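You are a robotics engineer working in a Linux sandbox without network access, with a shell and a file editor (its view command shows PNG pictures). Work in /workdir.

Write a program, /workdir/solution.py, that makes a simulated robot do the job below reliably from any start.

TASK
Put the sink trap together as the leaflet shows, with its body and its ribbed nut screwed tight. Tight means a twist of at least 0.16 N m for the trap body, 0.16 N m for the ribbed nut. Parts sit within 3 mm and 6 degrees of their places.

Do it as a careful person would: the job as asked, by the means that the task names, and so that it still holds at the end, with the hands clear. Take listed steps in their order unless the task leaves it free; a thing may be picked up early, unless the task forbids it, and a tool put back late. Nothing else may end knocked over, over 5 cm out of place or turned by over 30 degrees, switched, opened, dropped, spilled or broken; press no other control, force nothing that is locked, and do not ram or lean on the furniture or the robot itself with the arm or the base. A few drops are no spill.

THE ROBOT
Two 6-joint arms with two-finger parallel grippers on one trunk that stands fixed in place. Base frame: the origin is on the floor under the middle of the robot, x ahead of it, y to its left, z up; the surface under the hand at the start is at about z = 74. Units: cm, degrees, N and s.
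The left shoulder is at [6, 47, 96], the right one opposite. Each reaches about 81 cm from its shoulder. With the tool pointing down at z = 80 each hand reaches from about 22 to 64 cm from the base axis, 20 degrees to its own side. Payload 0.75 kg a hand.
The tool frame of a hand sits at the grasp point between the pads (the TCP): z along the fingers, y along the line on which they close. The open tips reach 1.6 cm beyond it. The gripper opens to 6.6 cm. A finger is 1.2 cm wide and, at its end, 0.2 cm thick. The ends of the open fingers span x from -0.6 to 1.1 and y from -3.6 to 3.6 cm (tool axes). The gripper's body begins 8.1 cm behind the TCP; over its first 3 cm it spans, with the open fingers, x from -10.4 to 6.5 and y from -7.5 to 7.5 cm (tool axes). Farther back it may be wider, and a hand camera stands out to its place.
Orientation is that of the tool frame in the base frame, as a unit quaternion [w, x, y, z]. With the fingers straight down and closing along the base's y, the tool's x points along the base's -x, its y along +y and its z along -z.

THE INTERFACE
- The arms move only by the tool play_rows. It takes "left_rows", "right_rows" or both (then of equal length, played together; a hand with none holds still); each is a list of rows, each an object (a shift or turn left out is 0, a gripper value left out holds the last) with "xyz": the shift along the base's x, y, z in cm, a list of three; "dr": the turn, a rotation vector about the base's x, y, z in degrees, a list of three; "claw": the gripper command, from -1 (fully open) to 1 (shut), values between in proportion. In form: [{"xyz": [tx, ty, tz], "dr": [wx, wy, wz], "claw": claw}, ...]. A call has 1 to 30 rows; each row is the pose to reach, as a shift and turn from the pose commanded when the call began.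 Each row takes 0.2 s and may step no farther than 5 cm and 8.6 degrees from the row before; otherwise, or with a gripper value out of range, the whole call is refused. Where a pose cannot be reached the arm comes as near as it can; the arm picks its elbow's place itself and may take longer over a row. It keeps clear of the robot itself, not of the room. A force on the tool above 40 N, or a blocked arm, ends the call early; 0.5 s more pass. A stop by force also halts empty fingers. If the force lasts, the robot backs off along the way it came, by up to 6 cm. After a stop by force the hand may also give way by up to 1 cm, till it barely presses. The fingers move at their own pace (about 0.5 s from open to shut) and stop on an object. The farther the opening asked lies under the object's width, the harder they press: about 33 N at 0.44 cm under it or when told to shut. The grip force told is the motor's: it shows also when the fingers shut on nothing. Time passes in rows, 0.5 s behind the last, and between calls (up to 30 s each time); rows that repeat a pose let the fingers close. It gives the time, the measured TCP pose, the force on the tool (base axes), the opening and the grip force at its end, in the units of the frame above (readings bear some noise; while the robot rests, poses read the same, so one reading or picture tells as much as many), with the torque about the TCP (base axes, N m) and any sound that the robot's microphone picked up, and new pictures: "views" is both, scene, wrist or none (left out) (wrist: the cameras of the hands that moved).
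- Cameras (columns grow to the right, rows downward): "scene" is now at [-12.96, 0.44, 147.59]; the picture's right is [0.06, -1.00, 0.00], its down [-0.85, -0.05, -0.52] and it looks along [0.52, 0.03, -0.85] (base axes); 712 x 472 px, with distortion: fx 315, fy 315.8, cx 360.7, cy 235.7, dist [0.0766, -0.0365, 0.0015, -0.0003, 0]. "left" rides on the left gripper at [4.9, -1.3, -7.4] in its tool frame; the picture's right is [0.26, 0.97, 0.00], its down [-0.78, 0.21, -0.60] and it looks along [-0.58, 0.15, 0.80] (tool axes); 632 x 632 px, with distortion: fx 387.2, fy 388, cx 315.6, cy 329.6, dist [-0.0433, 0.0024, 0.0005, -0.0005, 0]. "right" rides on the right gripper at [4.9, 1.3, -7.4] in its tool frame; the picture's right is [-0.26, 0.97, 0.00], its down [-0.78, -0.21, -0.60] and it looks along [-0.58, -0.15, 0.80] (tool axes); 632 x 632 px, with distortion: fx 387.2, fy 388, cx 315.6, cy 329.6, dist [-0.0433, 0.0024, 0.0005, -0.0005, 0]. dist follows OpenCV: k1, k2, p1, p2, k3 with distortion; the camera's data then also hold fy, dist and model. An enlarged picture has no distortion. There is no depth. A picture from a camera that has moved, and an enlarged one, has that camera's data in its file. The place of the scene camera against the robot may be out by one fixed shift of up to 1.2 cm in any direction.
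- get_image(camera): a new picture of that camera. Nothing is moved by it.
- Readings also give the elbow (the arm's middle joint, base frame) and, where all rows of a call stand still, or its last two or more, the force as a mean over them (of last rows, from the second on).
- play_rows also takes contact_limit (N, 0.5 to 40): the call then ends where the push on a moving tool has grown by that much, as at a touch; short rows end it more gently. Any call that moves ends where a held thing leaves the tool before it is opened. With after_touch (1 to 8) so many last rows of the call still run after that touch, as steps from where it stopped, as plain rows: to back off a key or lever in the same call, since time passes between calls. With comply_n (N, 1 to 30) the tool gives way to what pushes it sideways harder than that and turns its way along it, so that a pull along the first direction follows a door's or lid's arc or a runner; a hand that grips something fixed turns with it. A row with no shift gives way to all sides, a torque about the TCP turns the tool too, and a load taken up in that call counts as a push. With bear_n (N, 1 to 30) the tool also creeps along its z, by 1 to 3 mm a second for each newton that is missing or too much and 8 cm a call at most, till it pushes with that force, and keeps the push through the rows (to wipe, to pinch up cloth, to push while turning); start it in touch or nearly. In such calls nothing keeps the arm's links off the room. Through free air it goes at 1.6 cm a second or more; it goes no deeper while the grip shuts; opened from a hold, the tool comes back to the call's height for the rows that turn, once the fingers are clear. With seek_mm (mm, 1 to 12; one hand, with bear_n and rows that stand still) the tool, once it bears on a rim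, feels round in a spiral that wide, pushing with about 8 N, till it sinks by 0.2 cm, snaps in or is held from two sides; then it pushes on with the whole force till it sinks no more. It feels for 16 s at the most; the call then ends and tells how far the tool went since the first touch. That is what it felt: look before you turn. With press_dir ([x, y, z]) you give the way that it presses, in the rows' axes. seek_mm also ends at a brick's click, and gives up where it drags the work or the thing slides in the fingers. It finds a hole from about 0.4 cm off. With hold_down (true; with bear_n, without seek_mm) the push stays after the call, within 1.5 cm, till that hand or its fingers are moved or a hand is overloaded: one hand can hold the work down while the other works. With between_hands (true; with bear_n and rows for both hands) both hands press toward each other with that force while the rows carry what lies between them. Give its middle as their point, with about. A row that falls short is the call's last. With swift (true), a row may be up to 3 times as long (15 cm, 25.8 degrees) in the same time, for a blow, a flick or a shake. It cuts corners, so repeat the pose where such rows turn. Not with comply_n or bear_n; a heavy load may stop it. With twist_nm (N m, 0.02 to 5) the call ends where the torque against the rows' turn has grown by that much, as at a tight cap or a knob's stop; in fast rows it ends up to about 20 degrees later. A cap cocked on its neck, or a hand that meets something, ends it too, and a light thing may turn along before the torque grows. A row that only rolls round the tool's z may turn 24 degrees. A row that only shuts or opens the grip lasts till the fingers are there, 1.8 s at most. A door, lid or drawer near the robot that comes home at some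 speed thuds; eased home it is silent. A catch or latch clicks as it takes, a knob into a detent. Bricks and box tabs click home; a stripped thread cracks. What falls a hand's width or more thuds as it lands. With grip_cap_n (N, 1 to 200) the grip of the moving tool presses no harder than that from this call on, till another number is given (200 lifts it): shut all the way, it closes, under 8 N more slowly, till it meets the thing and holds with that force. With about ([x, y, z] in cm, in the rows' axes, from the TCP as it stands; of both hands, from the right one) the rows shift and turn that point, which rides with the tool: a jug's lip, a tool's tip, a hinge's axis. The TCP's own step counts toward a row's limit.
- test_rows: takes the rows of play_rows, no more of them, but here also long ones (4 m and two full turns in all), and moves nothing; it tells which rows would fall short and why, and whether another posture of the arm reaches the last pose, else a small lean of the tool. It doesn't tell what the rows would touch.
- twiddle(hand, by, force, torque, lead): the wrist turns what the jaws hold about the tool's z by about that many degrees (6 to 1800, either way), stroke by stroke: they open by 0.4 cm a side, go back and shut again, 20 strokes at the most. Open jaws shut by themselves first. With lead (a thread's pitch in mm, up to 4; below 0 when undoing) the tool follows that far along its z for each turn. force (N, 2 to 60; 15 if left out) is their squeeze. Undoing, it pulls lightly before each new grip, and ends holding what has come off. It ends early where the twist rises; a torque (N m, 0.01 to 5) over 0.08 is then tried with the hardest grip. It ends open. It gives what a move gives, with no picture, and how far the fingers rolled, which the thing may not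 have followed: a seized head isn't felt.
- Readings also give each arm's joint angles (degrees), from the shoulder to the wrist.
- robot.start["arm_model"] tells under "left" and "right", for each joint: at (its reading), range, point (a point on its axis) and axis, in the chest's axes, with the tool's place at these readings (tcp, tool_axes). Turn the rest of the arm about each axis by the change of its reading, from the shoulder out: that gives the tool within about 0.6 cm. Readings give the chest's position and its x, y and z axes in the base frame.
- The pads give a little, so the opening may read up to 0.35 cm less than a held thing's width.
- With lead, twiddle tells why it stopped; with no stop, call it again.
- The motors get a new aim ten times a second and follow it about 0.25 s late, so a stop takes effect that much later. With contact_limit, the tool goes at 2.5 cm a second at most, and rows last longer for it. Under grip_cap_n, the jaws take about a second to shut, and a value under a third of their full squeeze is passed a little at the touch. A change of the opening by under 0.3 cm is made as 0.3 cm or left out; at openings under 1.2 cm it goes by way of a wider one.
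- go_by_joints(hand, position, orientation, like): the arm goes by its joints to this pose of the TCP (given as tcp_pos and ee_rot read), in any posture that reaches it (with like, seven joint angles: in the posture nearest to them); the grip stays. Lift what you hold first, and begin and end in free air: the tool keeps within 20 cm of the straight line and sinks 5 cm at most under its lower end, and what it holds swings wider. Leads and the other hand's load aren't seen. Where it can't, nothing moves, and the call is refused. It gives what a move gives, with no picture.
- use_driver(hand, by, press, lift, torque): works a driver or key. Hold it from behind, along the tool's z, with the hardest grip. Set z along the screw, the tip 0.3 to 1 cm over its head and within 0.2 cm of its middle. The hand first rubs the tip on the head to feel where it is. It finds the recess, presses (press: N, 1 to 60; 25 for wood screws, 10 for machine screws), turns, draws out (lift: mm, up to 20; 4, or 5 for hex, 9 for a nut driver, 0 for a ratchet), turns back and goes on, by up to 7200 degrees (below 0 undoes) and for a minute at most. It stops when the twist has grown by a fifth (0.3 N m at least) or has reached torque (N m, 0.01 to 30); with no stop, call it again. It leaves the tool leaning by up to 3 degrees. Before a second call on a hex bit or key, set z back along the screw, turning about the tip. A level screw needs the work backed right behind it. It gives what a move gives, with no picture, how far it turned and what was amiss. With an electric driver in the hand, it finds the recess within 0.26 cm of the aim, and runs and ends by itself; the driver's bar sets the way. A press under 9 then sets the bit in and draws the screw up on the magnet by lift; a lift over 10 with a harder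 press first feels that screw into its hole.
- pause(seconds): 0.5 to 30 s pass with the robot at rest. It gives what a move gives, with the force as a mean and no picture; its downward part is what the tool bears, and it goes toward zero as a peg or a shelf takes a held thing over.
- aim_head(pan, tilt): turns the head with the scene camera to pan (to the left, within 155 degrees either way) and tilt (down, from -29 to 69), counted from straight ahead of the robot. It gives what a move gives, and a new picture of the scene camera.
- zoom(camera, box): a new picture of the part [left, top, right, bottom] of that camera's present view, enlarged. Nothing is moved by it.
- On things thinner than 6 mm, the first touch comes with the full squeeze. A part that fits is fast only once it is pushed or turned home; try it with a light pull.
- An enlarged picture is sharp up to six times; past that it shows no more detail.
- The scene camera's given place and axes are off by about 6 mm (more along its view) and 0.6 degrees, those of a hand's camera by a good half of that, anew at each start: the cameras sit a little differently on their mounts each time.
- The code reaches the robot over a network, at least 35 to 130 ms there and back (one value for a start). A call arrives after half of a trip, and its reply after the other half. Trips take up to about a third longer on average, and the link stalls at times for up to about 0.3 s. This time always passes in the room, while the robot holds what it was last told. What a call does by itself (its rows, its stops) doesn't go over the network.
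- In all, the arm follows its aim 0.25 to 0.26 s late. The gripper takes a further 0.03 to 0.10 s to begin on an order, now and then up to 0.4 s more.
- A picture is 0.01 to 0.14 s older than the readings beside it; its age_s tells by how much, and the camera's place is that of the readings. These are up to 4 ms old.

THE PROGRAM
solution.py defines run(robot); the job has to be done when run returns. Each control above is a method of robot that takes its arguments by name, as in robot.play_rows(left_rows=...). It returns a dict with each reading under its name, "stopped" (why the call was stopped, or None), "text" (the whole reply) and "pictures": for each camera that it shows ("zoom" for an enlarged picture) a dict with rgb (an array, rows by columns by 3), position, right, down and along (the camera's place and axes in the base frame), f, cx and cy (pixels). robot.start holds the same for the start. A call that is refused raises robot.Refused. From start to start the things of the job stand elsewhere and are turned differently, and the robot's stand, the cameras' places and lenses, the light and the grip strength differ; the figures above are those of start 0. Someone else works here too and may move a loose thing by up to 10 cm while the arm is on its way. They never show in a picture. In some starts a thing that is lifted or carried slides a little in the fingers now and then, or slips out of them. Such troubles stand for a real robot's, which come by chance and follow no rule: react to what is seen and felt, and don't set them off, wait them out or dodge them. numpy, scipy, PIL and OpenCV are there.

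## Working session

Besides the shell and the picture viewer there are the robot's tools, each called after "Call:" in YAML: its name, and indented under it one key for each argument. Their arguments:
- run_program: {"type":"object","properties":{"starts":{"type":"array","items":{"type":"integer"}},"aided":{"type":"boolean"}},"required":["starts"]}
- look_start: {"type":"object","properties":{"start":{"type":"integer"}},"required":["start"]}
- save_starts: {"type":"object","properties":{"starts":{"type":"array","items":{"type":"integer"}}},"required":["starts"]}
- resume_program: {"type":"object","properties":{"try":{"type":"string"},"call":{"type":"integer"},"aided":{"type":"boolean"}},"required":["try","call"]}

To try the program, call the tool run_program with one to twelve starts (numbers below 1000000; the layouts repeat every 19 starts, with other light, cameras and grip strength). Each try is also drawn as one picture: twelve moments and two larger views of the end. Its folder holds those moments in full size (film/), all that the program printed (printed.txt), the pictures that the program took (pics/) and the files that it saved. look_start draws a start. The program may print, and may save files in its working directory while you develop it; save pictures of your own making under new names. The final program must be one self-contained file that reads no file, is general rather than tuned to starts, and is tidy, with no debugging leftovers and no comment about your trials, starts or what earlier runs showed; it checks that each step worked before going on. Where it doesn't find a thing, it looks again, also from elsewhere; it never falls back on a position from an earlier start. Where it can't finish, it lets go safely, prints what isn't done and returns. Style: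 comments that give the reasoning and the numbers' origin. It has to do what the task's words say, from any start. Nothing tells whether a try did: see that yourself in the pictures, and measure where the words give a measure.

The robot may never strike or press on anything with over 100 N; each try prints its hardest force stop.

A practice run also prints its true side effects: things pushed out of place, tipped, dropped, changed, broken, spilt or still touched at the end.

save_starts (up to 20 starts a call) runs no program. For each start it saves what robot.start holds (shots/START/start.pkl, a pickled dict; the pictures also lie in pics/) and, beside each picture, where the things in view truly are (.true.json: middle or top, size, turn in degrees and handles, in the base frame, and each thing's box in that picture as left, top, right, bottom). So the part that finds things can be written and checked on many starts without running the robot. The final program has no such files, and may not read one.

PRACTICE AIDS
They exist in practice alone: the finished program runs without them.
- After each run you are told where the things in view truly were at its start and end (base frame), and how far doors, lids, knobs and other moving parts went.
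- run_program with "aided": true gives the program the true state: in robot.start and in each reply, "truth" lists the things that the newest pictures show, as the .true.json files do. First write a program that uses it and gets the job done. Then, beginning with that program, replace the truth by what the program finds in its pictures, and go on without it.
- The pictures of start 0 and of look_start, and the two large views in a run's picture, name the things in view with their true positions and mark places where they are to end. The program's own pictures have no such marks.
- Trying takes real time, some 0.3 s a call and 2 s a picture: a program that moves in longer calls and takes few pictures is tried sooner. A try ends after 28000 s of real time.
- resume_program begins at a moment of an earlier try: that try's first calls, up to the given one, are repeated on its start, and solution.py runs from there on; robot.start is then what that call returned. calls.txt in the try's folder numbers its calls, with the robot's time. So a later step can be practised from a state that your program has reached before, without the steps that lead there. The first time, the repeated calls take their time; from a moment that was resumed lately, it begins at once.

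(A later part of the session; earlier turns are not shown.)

```bash
cd /workdir; cat build.py; cat rec.py
```

```text
import sys,glob
# python3 build.py [devfile]  -> solution.py
src=''.join(open(f).read() for f in sorted(glob.glob('/workdir/src/*.py')))
for f in sys.argv[1:]: src+='\n\n'+open(f).read()
open('/workdir/solution.py','w').write(src)
compile(src,'solution.py','exec'); print(len(src.split('\n')),'lines')
# ---- dev only: recorder / checkpoints / logging
import pickle, os, glob, io, traceback, time as _time
np.set_printoptions(precision=2,suppress=True,linewidth=220)
DRAW=False; TROUBLED=False
def LOG(*a): print(*a,file=open('out.txt','a'))
class Rec:
    def __init__(s,robot):
        s.r=robot; s.start=robot.start; s.Refused=robot.Refused; s.log=[]; s.truth={}; s.n=0; s.t=0; s.fmax=0; s.keep('start',{},robot.start)
    def keep(s,name,kw,r):
        c=dict(r); c['pictures']={k:{a:b for a,b in p.items() if a!='rgb'} for k,p in r.get('pictures',{}).items()}; c.pop('text',None)
        s.log.append((name,kw,c)); s.t=r.get('time_s',s.t)
        for t in r.get('truth') or []: s.truth[t['name'].split()[-1]]=dict(t,n=s.n)
        for l in (r.get('text') or '').split('\n'):
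            if any(w in l for w in ('sound','heard','thud','crack','click')) or (l.startswith('stopped') and 'torque grew' not in l): LOG('  !!',s.n,name,l[:200])
    def __getattr__(s,name):
        def call(**kw):
            s.n+=1
            try: r=getattr(s.r,name)(**kw)
            except s.Refused as e: LOG('  !! refused',s.n,name,str(e)[:300]); raise
            s.keep(name,kw,r); return r
        return call
    def save(s): pickle.dump(s.log,open('log.pkl','wb'))
def _named():
    d={k:v for k,v in globals().items() if isinstance(v,(Shape,type))}
    d['F1'],d['F-1']=FINGERS[1],FINGERS[-1]; return d
def dump(W,what,name):
    ids={id(v):k for k,v in _named().items() if not isinstance(v,type) or v.__module__==World.__module__}; ids[id(W.robot)]='robot'
    class P(pickle.Pickler):
        def persistent_id(s,o): return ids.get(id(o))
        def reducer_override(s,o):
            if id(type(o)) in ids and not isinstance(o,type):
                d=dict(o.__dict__)
                if isinstance(o,View): d['_edges']={}; d['_layers']={}; d['rgb']=None
                return object.__new__,(type(o),),d
            return NotImplemented
    P(open(name,'wb')).dump(what)
def undump(name,robot):
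    d=_named(); d['robot']=robot
    class U(pickle.Unpickler):
        def persistent_load(s,k): return d[k]
    return U(open(name,'rb')).load()
def checkpoint(W,label):
    W.arms[0].call(W.robot.pause,seconds=0.5)
    r=W.robot; key='%.2f_%.2f_%.2f'%(r.t,*r.log[-1][2]['left_tcp_pos'][:2])
    dump(W,(W,r.truth,r.n),f'state_{key}.pkl'); LOG('== %s  t %.1f n %d (call %d)'%(label,r.t,r.n,len(r.log)-1))
def restore(robot):
    if not robot.start.get('time_s'): return None
    key='%.2f_%.2f_%.2f'%(robot.start['time_s'],*robot.start['left_tcp_pos'][:2]); fs=sorted(glob.glob(f'/workdir/runs/*/state_{key}.pkl'))
    if not fs: fs=sorted(glob.glob('/workdir/runs/*/state_%.2f_*.pkl'%robot.start['time_s']))
    W,T,n=undump(fs[-1],robot); robot.truth={**T,**robot.truth}; robot.n=n
    for a in W.arms: a.note(robot.start)
    return W
def tr(W,*names):
    return ' '.join('%s%s t%d z%.1f%s'%(n[:4],t['centre'][:2],t['tilt'],t['foot_top_z'][0],'' if W.robot.n-t['n']<4 else '?') for n in names for t in [W.robot.truth.get(n)] if t)
def _wrap(cls,name):
    def deco(f):
        old=getattr(cls,name); setattr(cls,name,lambda self,*a,**k: f(old,self,*a,**k))
    return deco
@_wrap(World,'fit')
def _(old,self,view,part):
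    t=old(self,view,part); self._fit=t and (t.match,t.seen); return t
@_wrap(World,'measure')
def _(old,self,view,part,**k):
    before=part.pose; ok=old(self,view,part,**k); d=Thing(part.members,before).motion_to(part.pose)
    LOG('     m',self.robot.n,view.camera.name,part.shape.name,{True:'+',False:'-',None:'?'}[ok],'%.2f/%.0f'%(self._fit or (0,0)),d[:3],'rot %.1f lean %.1f'%(length(d[3:]),lean(part.pose)),part.pose[:3,3])
    view.pose=view.camera.pose
    if DRAW or ok is False:
        im=cv2.cvtColor(view.rgb,cv2.COLOR_RGB2BGR)
        for u,v in part.thing().outline(view,self.in_the_way(view.camera,part))[1]: cv2.circle(im,(int(u*8),int(v*8)),6,(0,0,255),-1,16,3)
        cv2.imwrite('m%04d_%s_%s.jpg'%(self.robot.n,view.camera.name,part.shape.name),im)
    return ok
@_wrap(World,'search')
def _(old,self,views,parts,**k):
    old(self,views,parts,**k)
    if parts: LOG('  search',self.robot.n,*['%s%s l%.0f'%(p.shape.name[:4],p.pose[:2,3],lean(p.pose)) if p.found else '**'+p.shape.name for p in parts])
@_wrap(Arm,'shift')
def _(old,self,steps,**k):
    old(self,steps,**k)
    if getattr(self,'_goal',None) is not None:
        self._trace.append('%.0f,%.0f,%.0f(%.0f|%.0f)'%(*(100*(self._goal[0]-apply(self.pose,self._goal[1]))@yaw(self.angles[0])),100*self.behind(),self.force[2]))
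@_wrap(Arm,'glide')
def _(old,self,goal,point,**k):
    self._goal=(goal,point); self._trace=['%.0f,%.0f,%.0f(|%.0f)'%(*(100*(goal-apply(self.pose,point))@yaw(self.angles[0])),self.force[2])]
    ok=old(self,goal,point,**k); self._goal=None
    LOG('    glide',self.robot.n,ok,*self._trace); return ok
@_wrap(Hands,'pick')
def _(old,self,part,plan):
    g=plan.grip; LOG('  pick',part.shape.name,plan.arm.side,'cost %.1f slant %.0f'%(plan.cost,-np.degrees(np.arctan2(g[2,0],-g[2,2]))),'q',plan.arm.solve(part.pose@g).round(0),'->',plan.arm.solve(plan.goal@g).round(0),plan.goal[:3,3],tr(self,part.shape.name))
    old(self,part,plan); LOG('  held',self.robot.n,plan.arm.width,'lean %.1f'%lean(part.pose),tr(self,part.shape.name))
@_wrap(Job,'aim')
def _(old,self,arm,**k):
    old(self,arm,**k); p=arm.load; s=self.support(p); rel=inverse(s.pose)@p.pose
    LOG('   aim',self.robot.n,rel[:3,3]@s.pose[:3,:3].T@yaw(arm.angles[0]),'lean %.1f'%lean(rel),tr(self,p.shape.name,s.shape.name))
@_wrap(Job,'inspect')
def _(old,self,part,cameras,**k):
    dump(self,(self,part,cameras,len(self.robot.log)),'insp_%04d_%s.pkl'%(self.robot.n,part.shape.name))
    old(self,part,cameras,**k); LOG('  inspect',self.robot.n,part.shape.name,part.found,part.fitted,part.local[:3,3],'lean %.1f'%lean(part.local),tr(self,part.shape.name,self.support(part).shape.name))
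@_wrap(Job,'stroke')
def _(old,self,arm,part,way):
    k=len(self.robot.log); t=old(self,arm,part,way)
    LOG('  stroke',self.robot.n,way,'%.2f'%t,*['%.0f:%.2f/%.0f'%(c[arm.side+'_joint angles'][6],-Rotation.from_quat(np.roll(c[arm.side+'_ee_rot'],-1)).as_matrix()[:,2]@c[arm.side+'_torque'],length(c[arm.side+'_force'])) for _,_,c in self.robot.log[k:]]); return t
@_wrap(Job,'advance')
def _(old,self,troubled):
    checkpoint(self,self.left_to_do()[0][0]+(' (again)' if troubled else ''))
    try: old(self,troubled)
    except Trouble as e: LOG('  TROUBLE',self.robot.n,e); raise
@_wrap(Job,'prepare')
def _(old,self):
    old(self); LOG('  board',self.board.mean(0),tr(self,'board'),*[a.offset.value for a in self.arms])
    LOG('  errors',*['%s%s'%(s.name[:3],(p.pose[:2,3]-self.robot.truth[s.name]['centre'][:2]).round(1)) for s,p in self.parts.items() if s.name in self.robot.truth and s is not BODY])
_Job=Job
def run(robot):
    robot=Rec(robot); t0=_time.time()
    try:
        job=restore(robot) or Job(robot); job.work(*[True]*(TROUBLED and bool(robot.start.get('time_s'))))
        print('left:',[n for n,_,_ in job.left_to_do()][:1],'twists',[round(job.parts[s].tight,2) for s in THREADS],'calls',robot.n,'t',robot.t,'real %.0f'%(_time.time()-t0))
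    except Exception: LOG(traceback.format_exc()); print(traceback.format_exc()[-600:])
    finally: robot.save()
```

```bash
cd /workdir && python3 build.py && cat src/a_geom.py src/b_shapes.py
```

```text
2164 lines
import collections
import contextlib
import itertools

import cv2
import numpy as np
from scipy.spatial import ConvexHull
from scipy.spatial.transform import Rotation


class Trouble(Exception):
    """A step didn't work out."""


# ------------------------------------------------------------------------------------------
# Geometry.  Lengths are in cm, angles in degrees, poses are 4 x 4 matrices in the base frame.
# ------------------------------------------------------------------------------------------
UP = np.array([0.0, 0.0, 1.0])
DOWN = np.diag([-1.0, 1.0, -1.0])       # the tool's axes with the fingers straight down


def turn(vector):
    """The rotation matrix of a rotation vector in degrees."""
    return cv2.Rodrigues(np.radians(np.array(vector, float)))[0]


def turn_of(matrix):
    """The rotation vector, in degrees, of a rotation matrix."""
    return np.degrees(Rotation.from_matrix(matrix).as_rotvec())


def yaw(angle):
    return turn([0, 0, angle])


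def pitch(angle):
    return turn([0, angle, 0])


def pose(place=(0, 0, 0), axes=None):
    result = np.eye(4)
    result[:3, 3] = place
    if axes is not None:
        result[:3, :3] = axes
    return result


def inverse(frame):
    return pose(-frame[:3, :3].T @ frame[:3, 3], frame[:3, :3].T)


def apply(frame, points):
    return np.asarray(points, float) @ frame[:3, :3].T + frame[:3, 3]


def about(point, vector, shift=(0, 0, 0)):
    """The motion that turns about a point and then shifts."""
    axes = turn(vector)
    return pose(np.asarray(point) - axes @ point + shift, axes)


def length(vector):
    return float(np.linalg.norm(vector))


def unit(vector):
    return np.asarray(vector, float) / max(length(vector), 1e-12)


def swing(start, end):
    """The shortest rotation vector that takes one direction into another."""
    normal = np.cross(start, end)
    return unit(normal) * np.degrees(np.arctan2(length(normal), np.dot(start, end)))


def lean(frame):
    """By how many degrees a frame's z leans from the vertical."""
    return length(swing(frame[:3, 2], UP))


def upright(frame):
    """The nearest frame whose z is vertical, up or down."""
    return about(frame[:3, 3], swing(frame[:3, 2], UP * np.sign(frame[2, 2]))) @ frame


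def bearing(vector):
    return float(np.degrees(np.arctan2(vector[1], vector[0])))


def heading(angle):
    return np.array([np.cos(np.radians(angle)), np.sin(np.radians(angle)), 0.0])


def wrap(angle):
    return (angle + 180.0) % 360.0 - 180.0


# ------------------------------------------------------------------------------------------
# The parts.  Each is made of turned solids, given by their section (radius, height).
# ------------------------------------------------------------------------------------------
class Lathe:
    """A solid of revolution about its z; the section runs anticlockwise round the material."""

    def __init__(self, section, frame=None, faint=()):
        self.frame = np.eye(4) if frame is None else frame
        self.start = np.array(section, float)
        self.end = np.roll(self.start, -1, 0)
        along = self.end - self.start
        self.normal = along[:, ::-1] * [1, -1] / np.linalg.norm(along, axis=1)[:, None]
        self.faint = faint          # corners that show no line unless they are the silhouette
        self.radius, (self.low, self.high) = self.start[:, 0].max(), np.sort(self.start[:, 1])[[0, -1]]

    def edges(self, eye, step):
        """Points, tangents and weights of the rims and silhouettes as seen from eye."""
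        away, side = np.hypot(eye[0], eye[1]), np.arctan2(eye[1], eye[0])
        points, tangents, weights = [], [], []
        for i, ((r, z), (r2, z2), normal) in enumerate(zip(self.start, self.end, self.normal)):
            if r > 0.05:
                angle = side + np.linspace(0, 2 * np.pi, int(2 * np.pi * r / step) + 8, endpoint=False)
                facing = [n[0] * (away * np.cos(angle - side) - r) + n[1] * (eye[2] - z) > 0
                          for n in (self.normal[i - 1], normal)]
                sharp = self.normal[i - 1] @ normal < 0.9 and i not in self.faint
                weight = np.where(facing[0] ^ facing[1], 1.0, 0.6 * (facing[0] & sharp))
                angle, weight = angle[weight > 0], weight[weight > 0]
                cos, sin = np.cos(angle), np.sin(angle)
                points.append(np.stack([r * cos, r * sin, np.full(len(cos), z)], 1))
                tangents.append(np.stack([-sin, cos, 0 * cos], 1))
                weights.append(weight)
            if normal[0] > 0.2:
                cos = (r - normal[1] * (eye[2] - z) / normal[0]) / max(away, 1e-6)
                size = np.hypot(r2 - r, z2 - z)
                count = int(round(size / step))
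                for angle in (side + np.arccos(cos) * np.array([-1, 1]) if abs(cos) < 1 and count else ()):
                    a, b = (np.array([q * np.cos(angle), q * np.sin(angle), h]) for q, h in ((r, z), (r2, z2)))
                    points.append(a + (np.arange(count)[:, None] + 0.5) / count * (b - a))
                    tangents.append(np.tile((b - a) / size, (count, 1)))
                    weights.append(np.ones(count))
        return np.concatenate(points), np.concatenate(tangents), np.concatenate(weights)

    def hides(self, eye, points):
        """Which points have this solid between themselves and the eye."""
        ray = eye - points
        ray /= np.linalg.norm(ray, axis=1)[:, None]
        # The solid is taken 0.1 mm thinner, so that it doesn't hide its own silhouette.
        (r0, z0), (r1, z1) = (self.start - 0.01 * self.normal).T, (self.end - 0.01 * self.normal).T
        p2 = (points[:, :2] ** 2).sum(1)[:, None]
        pd = (points[:, :2] * ray[:, :2]).sum(1)[:, None]
        d2 = (ray[:, :2] ** 2).sum(1)[:, None]
        pz, dz = points[:, 2:], ray[:, 2:]
        flat = np.abs(z1 - z0) < 1e-6
        with np.errstate(all="ignore"):
            t = (z0[flat] - pz) / dz
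            radius = np.sqrt(p2 + 2 * t * pd + t * t * d2)
            hidden = ((t > 0.04) & ((radius - r0[flat]) * (radius - r1[flat]) < 0)).any(1)
            r0, z0, r1, z1 = r0[~flat], z0[~flat], r1[~flat], z1[~flat]
            slope = (r1 - r0) / (z1 - z0)
            here, grows = r0 + slope * (pz - z0), slope * dz
            a, b, c = d2 - grows ** 2, pd - here * grows, p2 - here ** 2
            root = np.sqrt(b * b - a * c)
            for t in ((-b - root) / a, (-b + root) / a):
                z = pz + t * dz
                hidden |= ((t > 0.04) & ((z - z0) * (z - z1) < 0)).any(1)
        return hidden

    def distance(self, points):
        """From each point to the cylinder round the solid."""
        return np.maximum(np.hypot(points[:, 0], points[:, 1]) - self.radius,
                          np.maximum(self.low - points[:, 2], points[:, 2] - self.high))

    def skin(self):
        """Points about 1 cm apart on the surface."""
        points = []
        for a, b in zip(self.start, self.end):
            for r, z in np.linspace(a, b, int(length(b - a)) + 1, endpoint=False):
                points += [r * heading(angle) + z * UP for angle in np.arange(0, 360, 360 / int(6 * r + 1))]
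        return np.array(points)


class Block:
    """The convex hull of some corners; lines are those of its edges that show as straight ones."""

    def __init__(self, corners, lines=()):
        self.frame = np.eye(4)
        self.corners = np.array(corners, float)
        self.hull = ConvexHull(self.corners)
        self.planes = np.unique(self.hull.equations.round(6), axis=0)
        self.lines = lines
        self.radius, self.high = 0.0, 0.0

    def edges(self, eye, step):
        points, tangents = [np.zeros((0, 3))], [np.zeros((0, 3))]
        for first, second in self.lines:
            a, b = self.corners[first], self.corners[second]
            count = int(length(b - a) / step) + 1
            points.append(a + (np.arange(count)[:, None] + 0.5) / count * (b - a))
            tangents.append(np.tile(unit(b - a), (count, 1)))
        points = np.concatenate(points)
        return points, np.concatenate(tangents), np.ones(len(points))

    def hides(self, eye, points):
        """Clip each line of sight by the faces, taken 0.1 mm farther in: does a piece remain?"""
        here = points @ self.planes[:, :3].T + self.planes[:, 3] + 0.01
        there = self.planes[:, :3] @ eye + self.planes[:, 3] + 0.01
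        with np.errstate(all="ignore"):
            crossing = here / (here - there)
        enters = np.where(here > 0, np.where(there < here, crossing, np.inf), 0).max(1)
        leaves = np.where((there > 0) & (here <= 0), crossing, 1).min(1)
        return enters < leaves

    def distance(self, points):
        return (points @ self.planes[:, :3].T + self.planes[:, 3]).max(1)

    def skin(self):
        points = []
        for a, b, c in self.corners[self.hull.simplices]:
            count = int(max(length(b - a), length(c - a), length(c - b)) / 1.5) + 1
            points += [a + (i * (b - a) + j * (c - a)) / count
                       for i in range(count + 1) for j in range(count + 1 - i)]
        points = np.array(points)
        kept = np.unique(np.round(points / 1.2), axis=0, return_index=True)[1]
        return np.r_[self.corners, points[kept]]


def box(xs, ys, zs):
    return Block([(x, y, z) for x in xs for y in ys for z in zs])


class Shape:
    def __init__(self, name, *solids):
        self.name, self.solids = name, solids
        self.radius, self.height = solids[0].radius, solids[0].high
        self.middle = np.array([0, 0, self.height / 2])
        self.skin = np.concatenate([apply(solid.frame, solid.skin()) for solid in solids])
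        self.centre = (self.skin.min(0) + self.skin.max(0)) / 2        # of the ball round it
        self.size = np.linalg.norm(self.skin - self.centre, axis=1).max()


# The sections were measured by fitting them to enlarged pictures of each part.
OUTLET_HEIGHT, OUTLET_REACH = 3.2, 5.8
BOWL = Shape("bowl", Lathe([(0, 0), (2.77, 0), (2.9, 0.18), (2.9, 4.2), (2.5, 4.2), (2.5, 5.4),
                            (2.4, 5.6), (2.2, 5.6), (2.2, 0.35), (0, 0.35)], faint=(4, 5, 8)))
BASKET = Shape("basket", Lathe([(0, 0), (1.88, 0), (2.1, 4.3), (1.9, 4.3), (1.7, 0.25), (0.5, 0.25),
                                (0.5, 6.7), (0.36, 6.8), (0, 6.8)], faint=(4, 5)))
SEAL = Shape("seal", Lathe([(2.63, 0), (2.84, 0), (2.9, 0.07), (2.9, 0.32), (2.84, 0.4), (2.63, 0.4),
                            (2.56, 0.32), (2.56, 0.07)], faint=range(8)))
BODY = Shape("body", Lathe([(2.66, 0), (2.95, 0), (2.95, 5.2), (2.6, 5.8), (1.97, 5.8), (1.97, 7.94),
                            (1.92, 8), (1.65, 8), (1.65, 5.25), (2.66, 5.25)], faint=(5, 8, 9)),
             Lathe([(1.54, 2.7), (1.7, 2.7), (1.7, 4.8), (1.85, 4.8), (1.85, OUTLET_REACH),
                    (1.54, OUTLET_REACH)], pose([0, 0, OUTLET_HEIGHT], pitch(90)), faint=(0, 1, 2)))
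PIPE = Shape("pipe", Lathe([(1.3, 0), (1.6, 0), (1.6, 8.5), (1.3, 8.5)]))
WASHER = Shape("washer", Lathe([(1.72, 0), (1.9, 0), (1.95, 0.08), (1.95, 0.5), (1.9, 0.6), (1.72, 0.6),
                                (1.64, 0.5), (1.64, 0.08)], faint=range(8)))
NUT = Shape("nut", Lathe([(2.1, 0), (2.46, 0), (2.46, 2.2), (1.66, 2.2), (1.66, 1.92), (2.1, 1.92)]))
SOCKET = Shape("socket", Lathe([(1.7, 0), (2, 0), (2, 2.08), (2.5, 2.08), (2.8, 4), (2.22, 4), (2.1, 3.85),
                                (2.1, 2.1), (1.3, 2.1), (1.3, 1.8), (1.7, 1.8)], faint=(6,)))
GRID = Shape("grid", Lathe([(0, 0), (1.9, 0), (2, 0.3), (2, 1.58), (3, 1.58), (2.9, 1.8), (1.9, 1.8),
                            (1.77, 1.62), (1.77, 0.25), (0, 0.25)], faint=(7,)))
STOPPER = Shape("stopper", Lathe([(0, 0), (1.55, 0), (1.7, 0.8), (1.6, 1), (0.45, 1), (0.45, 1.9),
                                  (0.9, 2.18), (0.9, 3.1), (0.6, 3.3), (0, 3.3)], faint=(2, 4)))
PARTS = (BOWL, BASKET, SEAL, BODY, PIPE, WASHER, NUT, SOCKET, GRID, STOPPER)     # the leaflet's order
RINGS = (SEAL, WASHER)


def finger(side):
    """A finger in the tool frame with the hand shut, as fitted to the hand cameras' pictures."""
    blade = [(0.9, 0, 1.45), (-0.07, 0, 1.45), (0.9, 0.2, 1.45), (-0.07, 0.2, 1.45),
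             (-2.37, 0.63, -5), (2.22, 0.63, -5), (2.22, 2.95, -5), (-2.37, 2.95, -5)]
    knuckle = [(x, y, z) for y in (0.63, 3.3) for x, z in
               ((1.8, -3.9), (2.85, -5), (2.8, -5.8), (2.2, -8.1), (-2.4, -8.1), (-2.4, -5))]
    return Shape("finger", Block(np.multiply(blade, [1, side, 1]), lines=((0, 1), (1, 4), (2, 6))),
                 Block(np.multiply(knuckle, [1, side, 1])))


FINGERS = {side: finger(side) for side in (-1, 1)}
# The rail, the camera in use, the housing opposite it, and the motor up to the wrist.
PALM = Shape("palm", box((-3, 3), (-7.5, 7.5), (-11, -7.5)), box((3, 6.5), (-3, 3), (-11, -7)),
             box((-12, -3), (-3, 3), (-14, -8.1)), box((-4, 4), (-4.5, 4.5), (-22, -11)))
WIDEST = 6.6


def fingers_at(width):
    return [(FINGERS[side], pose([0, side * width / 2, 0])) for side in (-1, 1)]
```

```bash
cd /workdir && cat src/c_vision.py src/d_belief.py
```

```text
# ------------------------------------------------------------------------------------------
# Seeing: the outlines of known shapes are fitted to the edges of pictures.
# ------------------------------------------------------------------------------------------
MARGIN = 80     # the farthest that an outline is slid, in pixels of a shrunk picture


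class View:
    """One picture, its camera and its edges."""

    def __init__(self, picture):
        self.rgb = np.ascontiguousarray(picture["rgb"])
        self.height, self.width = self.rgb.shape[:2]
        axes = np.array([picture["right"], picture["down"], picture["along"]], float).T
        self.pose = pose(picture["position"], Rotation.from_matrix(axes).as_matrix())
        self.focal = np.array([picture["f"], picture.get("fy") or picture["f"]], float)
        self.centre = np.array([picture["cx"], picture["cy"]], float)
        self.dist = np.array(picture.get("dist", np.zeros(5)), float)
        self._edges, self._layers, self._open = {}, {}, np.ones((self.height, self.width), np.uint8)

    @property
    def place(self):
        return self.pose[:3, 3]

    def project(self, points):
        local = (np.atleast_2d(points) - self.place) @ self.pose[:3, :3]
        x, y = (local[:, :2] / np.maximum(local[:, 2:], 0.3)).T
        k1, k2, p1, p2, k3 = self.dist
        r2 = np.minimum(x * x + y * y, 2.5)     # the lens model folds back far outside the picture
        radial = 1 + r2 * (k1 + r2 * (k2 + r2 * k3))
        bent = np.stack([x * radial + 2 * p1 * x * y + p2 * (r2 + 2 * x * x),
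                         y * radial + p1 * (r2 + 2 * y * y) + 2 * p2 * x * y], 1)
        return bent * self.focal + self.centre

    def rays(self, pixels):
        flat = (np.atleast_2d(pixels) - self.centre) / self.focal
        flat = cv2.undistortPoints(flat.reshape(-1, 1, 2), np.eye(3), self.dist).reshape(-1, 2)
        return np.c_[flat, np.ones(len(flat))] @ self.pose[:3, :3].T

    def on_level(self, pixels, level):
        rays = self.rays(pixels)
        return self.place + rays * ((level - self.place[2]) / rays[:, 2:])

    def scale(self, point):
        """Pixels per cm at a point."""
        return self.focal[0] / max((point - self.place) @ self.pose[:3, 2], 1.0)

    def shows(self, pixels, margin=3):
        return np.all((pixels > margin) & (pixels < np.array([self.width, self.height]) - 1 - margin), 1)

    def off_middle(self, point):
        """How far from the picture's middle a point shows; 1 is the picture's rim."""
        return np.abs(2 * self.project(point)[0] / [self.width, self.height] - 1).max()

    def edges(self, shrink=1):
        """The colour gradient's tensor (xx, xy, yy), in units of the picture's own grain."""
        if shrink not in self._edges:
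            # The logarithm makes an edge in the shade count like one in the light.
            image = np.log(self.rgb.astype(np.float32) + 30)
            if shrink > 1:
                image = cv2.GaussianBlur(image, (0, 0), 0.4 * shrink)[::shrink, ::shrink]
            image = cv2.GaussianBlur(image, (0, 0), 0.9)
            dx, dy = cv2.Sobel(image, -1, 1, 0, scale=1 / 8), cv2.Sobel(image, -1, 0, 1, scale=1 / 8)
            tensor = np.stack([(dx * dx).mean(2), (dx * dy).mean(2), (dy * dy).mean(2)], 2)
            grain = max(3.0 * np.sqrt(np.median(tensor[..., 0] + tensor[..., 2])), 0.012)
            self._edges[shrink] = tensor / np.float32(grain ** 2)
        return self._edges[shrink]

    def layers(self, shrink, sharp):
        """How clear an edge each pixel has in each of twelve directions, with a blank margin.
        With sharp, only what stands out from the pixels beside it counts: in a shrunk picture,
        shading and soft shadows would drown the outline of a white part on the white table."""
        if (shrink, sharp) not in self._layers:
            first = 1 if sharp else shrink
            tensor, layers = self.edges(first) * self._open[::first, ::first, None], []
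            for angle in np.arange(12) * np.pi / 12:
                strength = edge_strength(tensor, np.cos(angle), np.sin(angle)).astype(np.float32)
                if sharp:
                    strength = 4 * np.maximum(strength - cv2.GaussianBlur(strength, (0, 0), 2.5), 0)
                    strength = cv2.dilate(strength, np.ones((shrink | 1, shrink | 1)))[::shrink, ::shrink]
                layers.append(np.pad(cv2.GaussianBlur(saturate(strength), (0, 0), 0.8), MARGIN))
            self._layers[shrink, sharp] = layers
        return self._layers[shrink, sharp]

    def blank(self, clouds):
        """Wipe out what shows within the hull of each cloud of points, and 2 pixels round it."""
        mask = np.ones((self.height, self.width), np.uint8)
        for cloud in clouds:
            ahead = cloud[(cloud - self.place) @ self.pose[:3, 2] > 1]
            if len(ahead) > 2:
                cv2.fillConvexPoly(mask, cv2.convexHull(self.project(ahead).round().astype(np.int32)), 0)
        self._open, self._layers = cv2.erode(mask, np.ones((5, 5), np.uint8)), {}

    def tints(self, points):
        """The colours at some points as brightness, red less blue and green, in logarithms, so
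        that the light and the camera's cast cancel in the difference of two tints."""
        pixels = self.project(points)
        columns, rows = np.round(pixels[self.shows(pixels)]).astype(int).T
        red, green, blue = colour = np.log(self.rgb[rows, columns] + 10.0).T
        return np.c_[colour.mean(0), red - blue, green - colour.mean(0)]

    def tint(self, points):
        tints = self.tints(points)
        return np.median(tints, 0) if len(tints) else np.full(3, np.inf)


def edge_strength(tensor, nx, ny):
    """The gradient across a line with this normal, less what runs along it (clutter has both)."""
    xx, xy, yy = tensor[..., 0], tensor[..., 1], tensor[..., 2]
    across = np.maximum(nx * nx * xx + 2 * nx * ny * xy + ny * ny * yy, 0)
    return np.maximum(np.sqrt(across) - 1.5 * np.sqrt(np.maximum(xx + yy - across, 0)), 0)


def saturate(strength):
    return strength ** 2 / (strength ** 2 + 1)


class Thing:
    """Shapes that move as one, at a pose."""

    def __init__(self, members, at):
        self.members = members
        self.shape = members[0][0]
        self.pose = at.copy()
        self.match = self.seen = 0.0        # the share of its visible outline on edges; its length
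        self.least_match = 0.0              # that share among the edges that run the worst way
        self.evidence = None                # the normal equations of the last fit

    @property
    def middle(self):
        return apply(self.pose, self.shape.middle)

    def solids(self):
        return [(solid, self.pose @ at @ solid.frame) for shape, at in self.members
                for solid in shape.solids]

    def motion_to(self, other):
        """The shift of its middle and the turn that would bring it to another pose."""
        return np.r_[apply(other, self.shape.middle) - self.middle,
                     turn_of(other[:3, :3] @ self.pose[:3, :3].T)]

    def may_hide(self, eye, other):
        """Do the balls round the two overlap as seen from eye?"""
        sights = [apply(thing.pose, thing.shape.centre) - eye for thing in (self, other)]
        spans = [np.arcsin(min(1.0, max(shape.size + length(at[:3, 3]) for shape, at in thing.members)
                               / length(sight))) for thing, sight in zip((self, other), sights)]
        return max(spans) > 1.5 or np.arccos(np.clip(unit(sights[0]) @ unit(sights[1]), -1, 1)) < sum(spans)

    def visible(self, view, points, others):
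        """Which of its points are in the picture and hidden neither by itself nor by others."""
        keep = view.shows(view.project(points)) & ((points - view.place) @ view.pose[:3, 2] > 1)
        for solid, at in [solid for thing in (self, *others) for solid in thing.solids()]:
            back = inverse(at)
            keep[keep] = ~solid.hides(apply(back, view.place), apply(back, points[keep]))
        return keep

    def face(self, view, others=()):
        """The points of its first shape's surface that show."""
        points = apply(self.pose, self.shape.skin)
        return points[self.visible(view, points, others)]

    def outline(self, view, others=(), spacing=7.0):
        """Visible edge points: in space, in the picture, their normals there, their weights."""
        step = max(spacing / view.scale(self.middle), 0.08)
        found = []
        for solid, at in self.solids():
            points, tangents, weights = solid.edges(apply(inverse(at), view.place), step)
            found.append((apply(at, points), tangents @ at[:3, :3].T, weights))
        points, tangents, weights = (np.concatenate(column) for column in zip(*found))
        keep = self.visible(view, points, others)
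        points, tangents, weights = points[keep], tangents[keep], weights[keep]
        pixels = view.project(points)
        along = view.project(points + 0.01 * tangents) - pixels
        size = np.maximum(np.linalg.norm(along, axis=1), 1e-9)
        normals = np.stack([-along[:, 1], along[:, 0]], 1) / size[:, None]
        # Points that crowd in the picture, where an edge runs away from the camera, count less.
        weights = weights * np.minimum(size / (0.01 * view.scale(self.middle)), 1.0) * step
        return points, pixels, normals, weights


def nearest_edges(view, pixels, normals, reach):
    """For each point the offset along its normal to the likeliest edge, and how clear that is."""
    shrink = 1 if reach < 7 else 2 if reach < 16 else 4
    half = int(np.ceil(2.2 * reach / shrink)) + 1
    offsets = np.arange(-half, half + 1, dtype=np.float32)
    tensor = 0
    for slide in (-1.5, 0, 1.5):        # three parallel probes average out the grain
        start = pixels / shrink + slide * normals[:, ::-1] * [1, -1]
        grid = (start[:, None] + offsets[None, :, None] * normals[:, None]).astype(np.float32)
        tensor = tensor + cv2.remap(view.edges(shrink), grid, None, cv2.INTER_LINEAR) / 3
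    strength = edge_strength(tensor, normals[:, :1], normals[:, 1:])
    before, here, after = strength[:, :-2], strength[:, 1:-1], strength[:, 2:]
    fine = np.clip(0.5 * (before - after) / np.minimum(before - 2 * here + after, -1e-6), -0.5, 0.5)
    where = (offsets[1:-1] + fine) * shrink
    merit = ((here >= before) & (here > after)) * saturate(here) * np.exp(-0.5 * (where / reach) ** 2)
    best = np.argmax(merit * (1 + here) ** 0.25, 1)
    rows = np.arange(len(best))
    return where[rows, best], merit[rows, best]


def slide_search(view, thing, others, reach, rough=False):
    """The three best shifts across the view, up to reach cm, that lay the outline on edges.
    Pixels of 0.7 mm resolve the thinnest rims; those of 1.7 mm forgive a rough guess."""
    scale = view.scale(thing.middle)
    shrink = int(max(1, round(scale * (0.17 if rough else 0.07))))
    _, pixels, normals, weights = thing.outline(view, others, spacing=4.0 * shrink)
    if len(pixels) < 8:
        return []
    span = min(int(np.ceil(reach * scale / shrink)), MARGIN - 1)
    layers = view.layers(shrink, sharp=rough)
    bins = np.round(np.arctan2(normals[:, 1], normals[:, 0]) / (np.pi / 12)).astype(int) % 12
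    total = np.zeros((2 * span + 1, 2 * span + 1), np.float32)
    for (u, v), k, weight in zip(np.round(pixels / shrink).astype(int) + MARGIN - span, bins, weights):
        total += np.float32(weight) * layers[k][v:v + 2 * span + 1, u:u + 2 * span + 1]
    # Print, as on the leaflet, gives some edge to any outline anywhere; that much doesn't count.
    total = (total - rough * total.mean()) / weights.sum()
    peaks = np.argwhere(total >= cv2.dilate(total, np.ones((5, 5))))
    peaks = peaks[np.argsort(-total[tuple(peaks.T)])[:3]]
    middle = view.project(thing.middle)[0]
    distance = length(thing.middle - view.place)
    result = []
    for row, column in peaks:
        ray = unit(view.rays(middle + np.array([column - span, row - span]) * shrink)[0])
        # The view is turned, not shifted, onto the edges: that keeps the outline's shape.
        result.append((float(total[row, column]),
                       about(view.place, swing((thing.middle - view.place) / distance, ray))))
    return result


def outline_slope(view, middle, points, pixels, normals):
    """By how many pixels each point of an outline moves outward with a shift and a turn."""
    slope = np.stack([((view.project(points + 0.01 * axis) - pixels) * normals).sum(1)
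                      for axis in np.eye(3)], 1) / 0.01
    return np.c_[slope, np.radians(np.cross(points - middle, slope))]


def settle(view, thing, others, expected, doubt, reaches=(0.2, 0.12, 0.07, 0.04, 0.03)):
    """Gauss-Newton steps that pull the outline onto the edges within reach (cm), against a spring
    toward the expected pose that is as soft as the doubt (a covariance) about it."""
    stiffness = np.linalg.inv(doubt)
    thing.match = thing.seen = 0.0
    for reach in reaches:
        middle = thing.middle
        points, pixels, normals, weights = thing.outline(view, others)
        if len(points) < 8:
            return
        scale = view.scale(middle)
        misses, merits = nearest_edges(view, pixels, normals, max(reach * scale, 1.0))
        # An edge is good to about 0.1 mm plus half a pixel, anew along each cm of outline.
        noise = 0.01 * scale + 0.5
        rows, misses = outline_slope(view, middle, points, pixels, normals) / noise, misses / noise
        robust = weights * merits
        for width in (4.0, 2.0, 1.2, 1.2):
            normal, pull = rows.T @ (rows * robust[:, None]), rows.T @ (robust * misses)
            step = np.linalg.solve(normal + stiffness, pull + stiffness @ thing.motion_to(expected))
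            robust = weights * merits / (1 + ((misses - rows @ step) / (width * max(1, reach / 0.05))) ** 2)
        thing.pose = about(middle, step[3:], step[:3]) @ thing.pose
        thing.evidence = normal, pull - normal @ step
    _, pixels, normals, weights = thing.outline(view, others)
    if len(pixels) >= 8:
        merits = nearest_edges(view, pixels, normals, 0.02 * scale + 0.7)[1]
        thing.seen, thing.match = weights.sum(), weights @ merits / weights.sum()
        ways = weights * (normals @ [np.cos(np.arange(8) * np.pi / 8), np.sin(np.arange(8) * np.pi / 8)]).T ** 4
        thing.least_match = (ways @ merits / (ways.sum(1) + 1e-9)).min()


def locate(view, thing, others, doubt):
    """Find a thing near its pose: slide a few likely outlines over the view, settle the best."""
    expected, middle = thing.pose, thing.middle
    sight = unit(middle - view.place)
    across = np.eye(3) - np.outer(sight, sight)
    reach = 2 * np.sqrt(np.linalg.eigvalsh(across @ doubt[:3, :3] @ across)[-1])
    others = [other for other in others if other.may_hide(view.place, thing)]
    points, pixels, normals, _ = thing.outline(view, others)
    if len(points) < 8:
        return
    # The ways in which the doubt changes the outline's form by more than 0.6 mm are tried out.
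    rows = outline_slope(view, middle, points, pixels, normals)
    rows = (rows - normals @ np.linalg.lstsq(normals, rows, rcond=None)[0]) / view.scale(middle)
    root = np.linalg.cholesky(doubt)
    sizes, ways = np.linalg.eigh(root.T @ rows.T @ rows @ root / len(rows))
    found = []
    for motion in [np.zeros(6)] + [share * root @ way for size, way in zip(sizes, ways.T)
                                   if size > 0.06 ** 2 for share in (-0.8, 0.8)]:
        thing.pose = about(middle, motion[3:], motion[:3]) @ expected
        found += [(merit, move @ thing.pose) for merit, move in slide_search(view, thing, others, reach)]
    found.sort(key=lambda entry: -entry[0])
    best = (0.0, 0.0, expected, None)
    for start in [start for merit, start in found[:4] if merit > 0.7 * found[0][0]] + [expected]:
        thing.pose = start
        settle(view, thing, others, expected, doubt)
        if thing.match > best[0]:
            best = (thing.match, thing.seen, thing.pose, thing.evidence)
    thing.match, thing.seen, thing.pose, thing.evidence = best


# ------------------------------------------------------------------------------------------
# Knowing: one Kalman filter holds the errors of the arms and cameras and the parts' poses.
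# ------------------------------------------------------------------------------------------
class Belief:
    """The joint covariance of items that have six numbers each and can be nudged."""

    def __init__(self):
        self.items = []
        self.cov = np.zeros((0, 0))

    def add(self, item, spread):
        item.slot = slice(len(self.cov), len(self.cov) + 6)
        self.items.append(item)
        self.cov = np.pad(self.cov, (0, 6))
        self.loosen(item, spread)
        return item

    def loosen(self, item, spread, hinge=None):
        """Add doubt; that of a frame's turn is about the hinge, a point in its carrier's frame."""
        root = np.diag(spread * np.ones(6))
        if hinge is not None:
            root[:3, 3:] = np.radians(np.cross(root[3:, 3:], apply(item.local, item.pivot) - hinge)).T
        self.cov[item.slot, item.slot] += root @ root.T

    def forget(self, item, spread, hinge=None):
        self.cov[item.slot] = self.cov[:, item.slot] = 0
        self.loosen(item, spread, hinge)

    def nudge(self, change):
        for item in self.items:
            item.nudge(change[item.slot])

    def copy(self):
        return self.cov.copy(), [dict(vars(item)) for item in self.items]

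    def revert(self, copy):
        self.cov = copy[0].copy()
        for item, state in zip(self.items, copy[1]):
            vars(item).update(state)


class Angles:
    """One number for each joint of an arm."""

    def __init__(self, value=0.0):
        self.value = np.full(6, value)

    def nudge(self, change):
        self.value = self.value + change


class Frame:
    """A pose in the base frame or, with a carrier, in that arm's tool frame.  Its six numbers
    are a shift along these axes and a turn about the pivot."""

    def __init__(self, local, pivot=(0, 0, 0), carrier=None):
        self.local, self.pivot, self.carrier = local, pivot, carrier

    @property
    def pose(self):
        return self.carrier.pose @ self.local if self.carrier else self.local

    def nudge(self, change):
        self.local = about(apply(self.local, self.pivot), change[3:], change[:3]) @ self.local

    def slope(self, point, size):
        """How a point that rides on this frame shifts and turns with each number of the belief."""
        result = self.carrier.slope(point, size) if self.carrier else np.zeros((6, size))
        axes = self.carrier.pose[:3, :3] if self.carrier else np.eye(3)
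        lever = point - apply(self.pose, self.pivot)
        result[:, self.slot] = np.block([[axes, np.radians(np.cross(axes.T, lever)).T],
                                         [np.zeros((3, 3)), axes]])
        return result


class Camera(Frame):
    """The pose that comes with a picture is only the first guess: its error changes with the
    wrist's roll, while the joint angles and a learnt mount give the pose to 0.2 mm."""

    def __init__(self, name, picture, carrier=None):
        self.name, self.wide = name, View(picture)
        super().__init__(inverse(carrier.pose) @ self.wide.pose if carrier else self.wide.pose, carrier=carrier)


class Part(Frame):
    def __init__(self, shape, members=None, carrier=None):
        super().__init__(np.eye(4), shape.middle, carrier)
        self.shape, self.members = shape, members or [(shape, np.eye(4))]
        self.found = False          # whether its pose is known at all
        self.finder = None          # the camera that found it
        self.hint = None            # where a fit was too poor to go by, but worth a close look
        self.denied = []            # places at which a close look didn't bear it out
        self.gripped = []       # the tool's axes in the tries to take it
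        self.sought = False         # whether the hands' cameras have searched for it in vain
        self.shifted = False        # whether it has been moved out of the way
        self.fitted = False         # whether it is in its place in the trap
        self.tight = 0.0            # the twist with which it is screwed down

    def thing(self):
        return Thing(self.members, self.pose)
```

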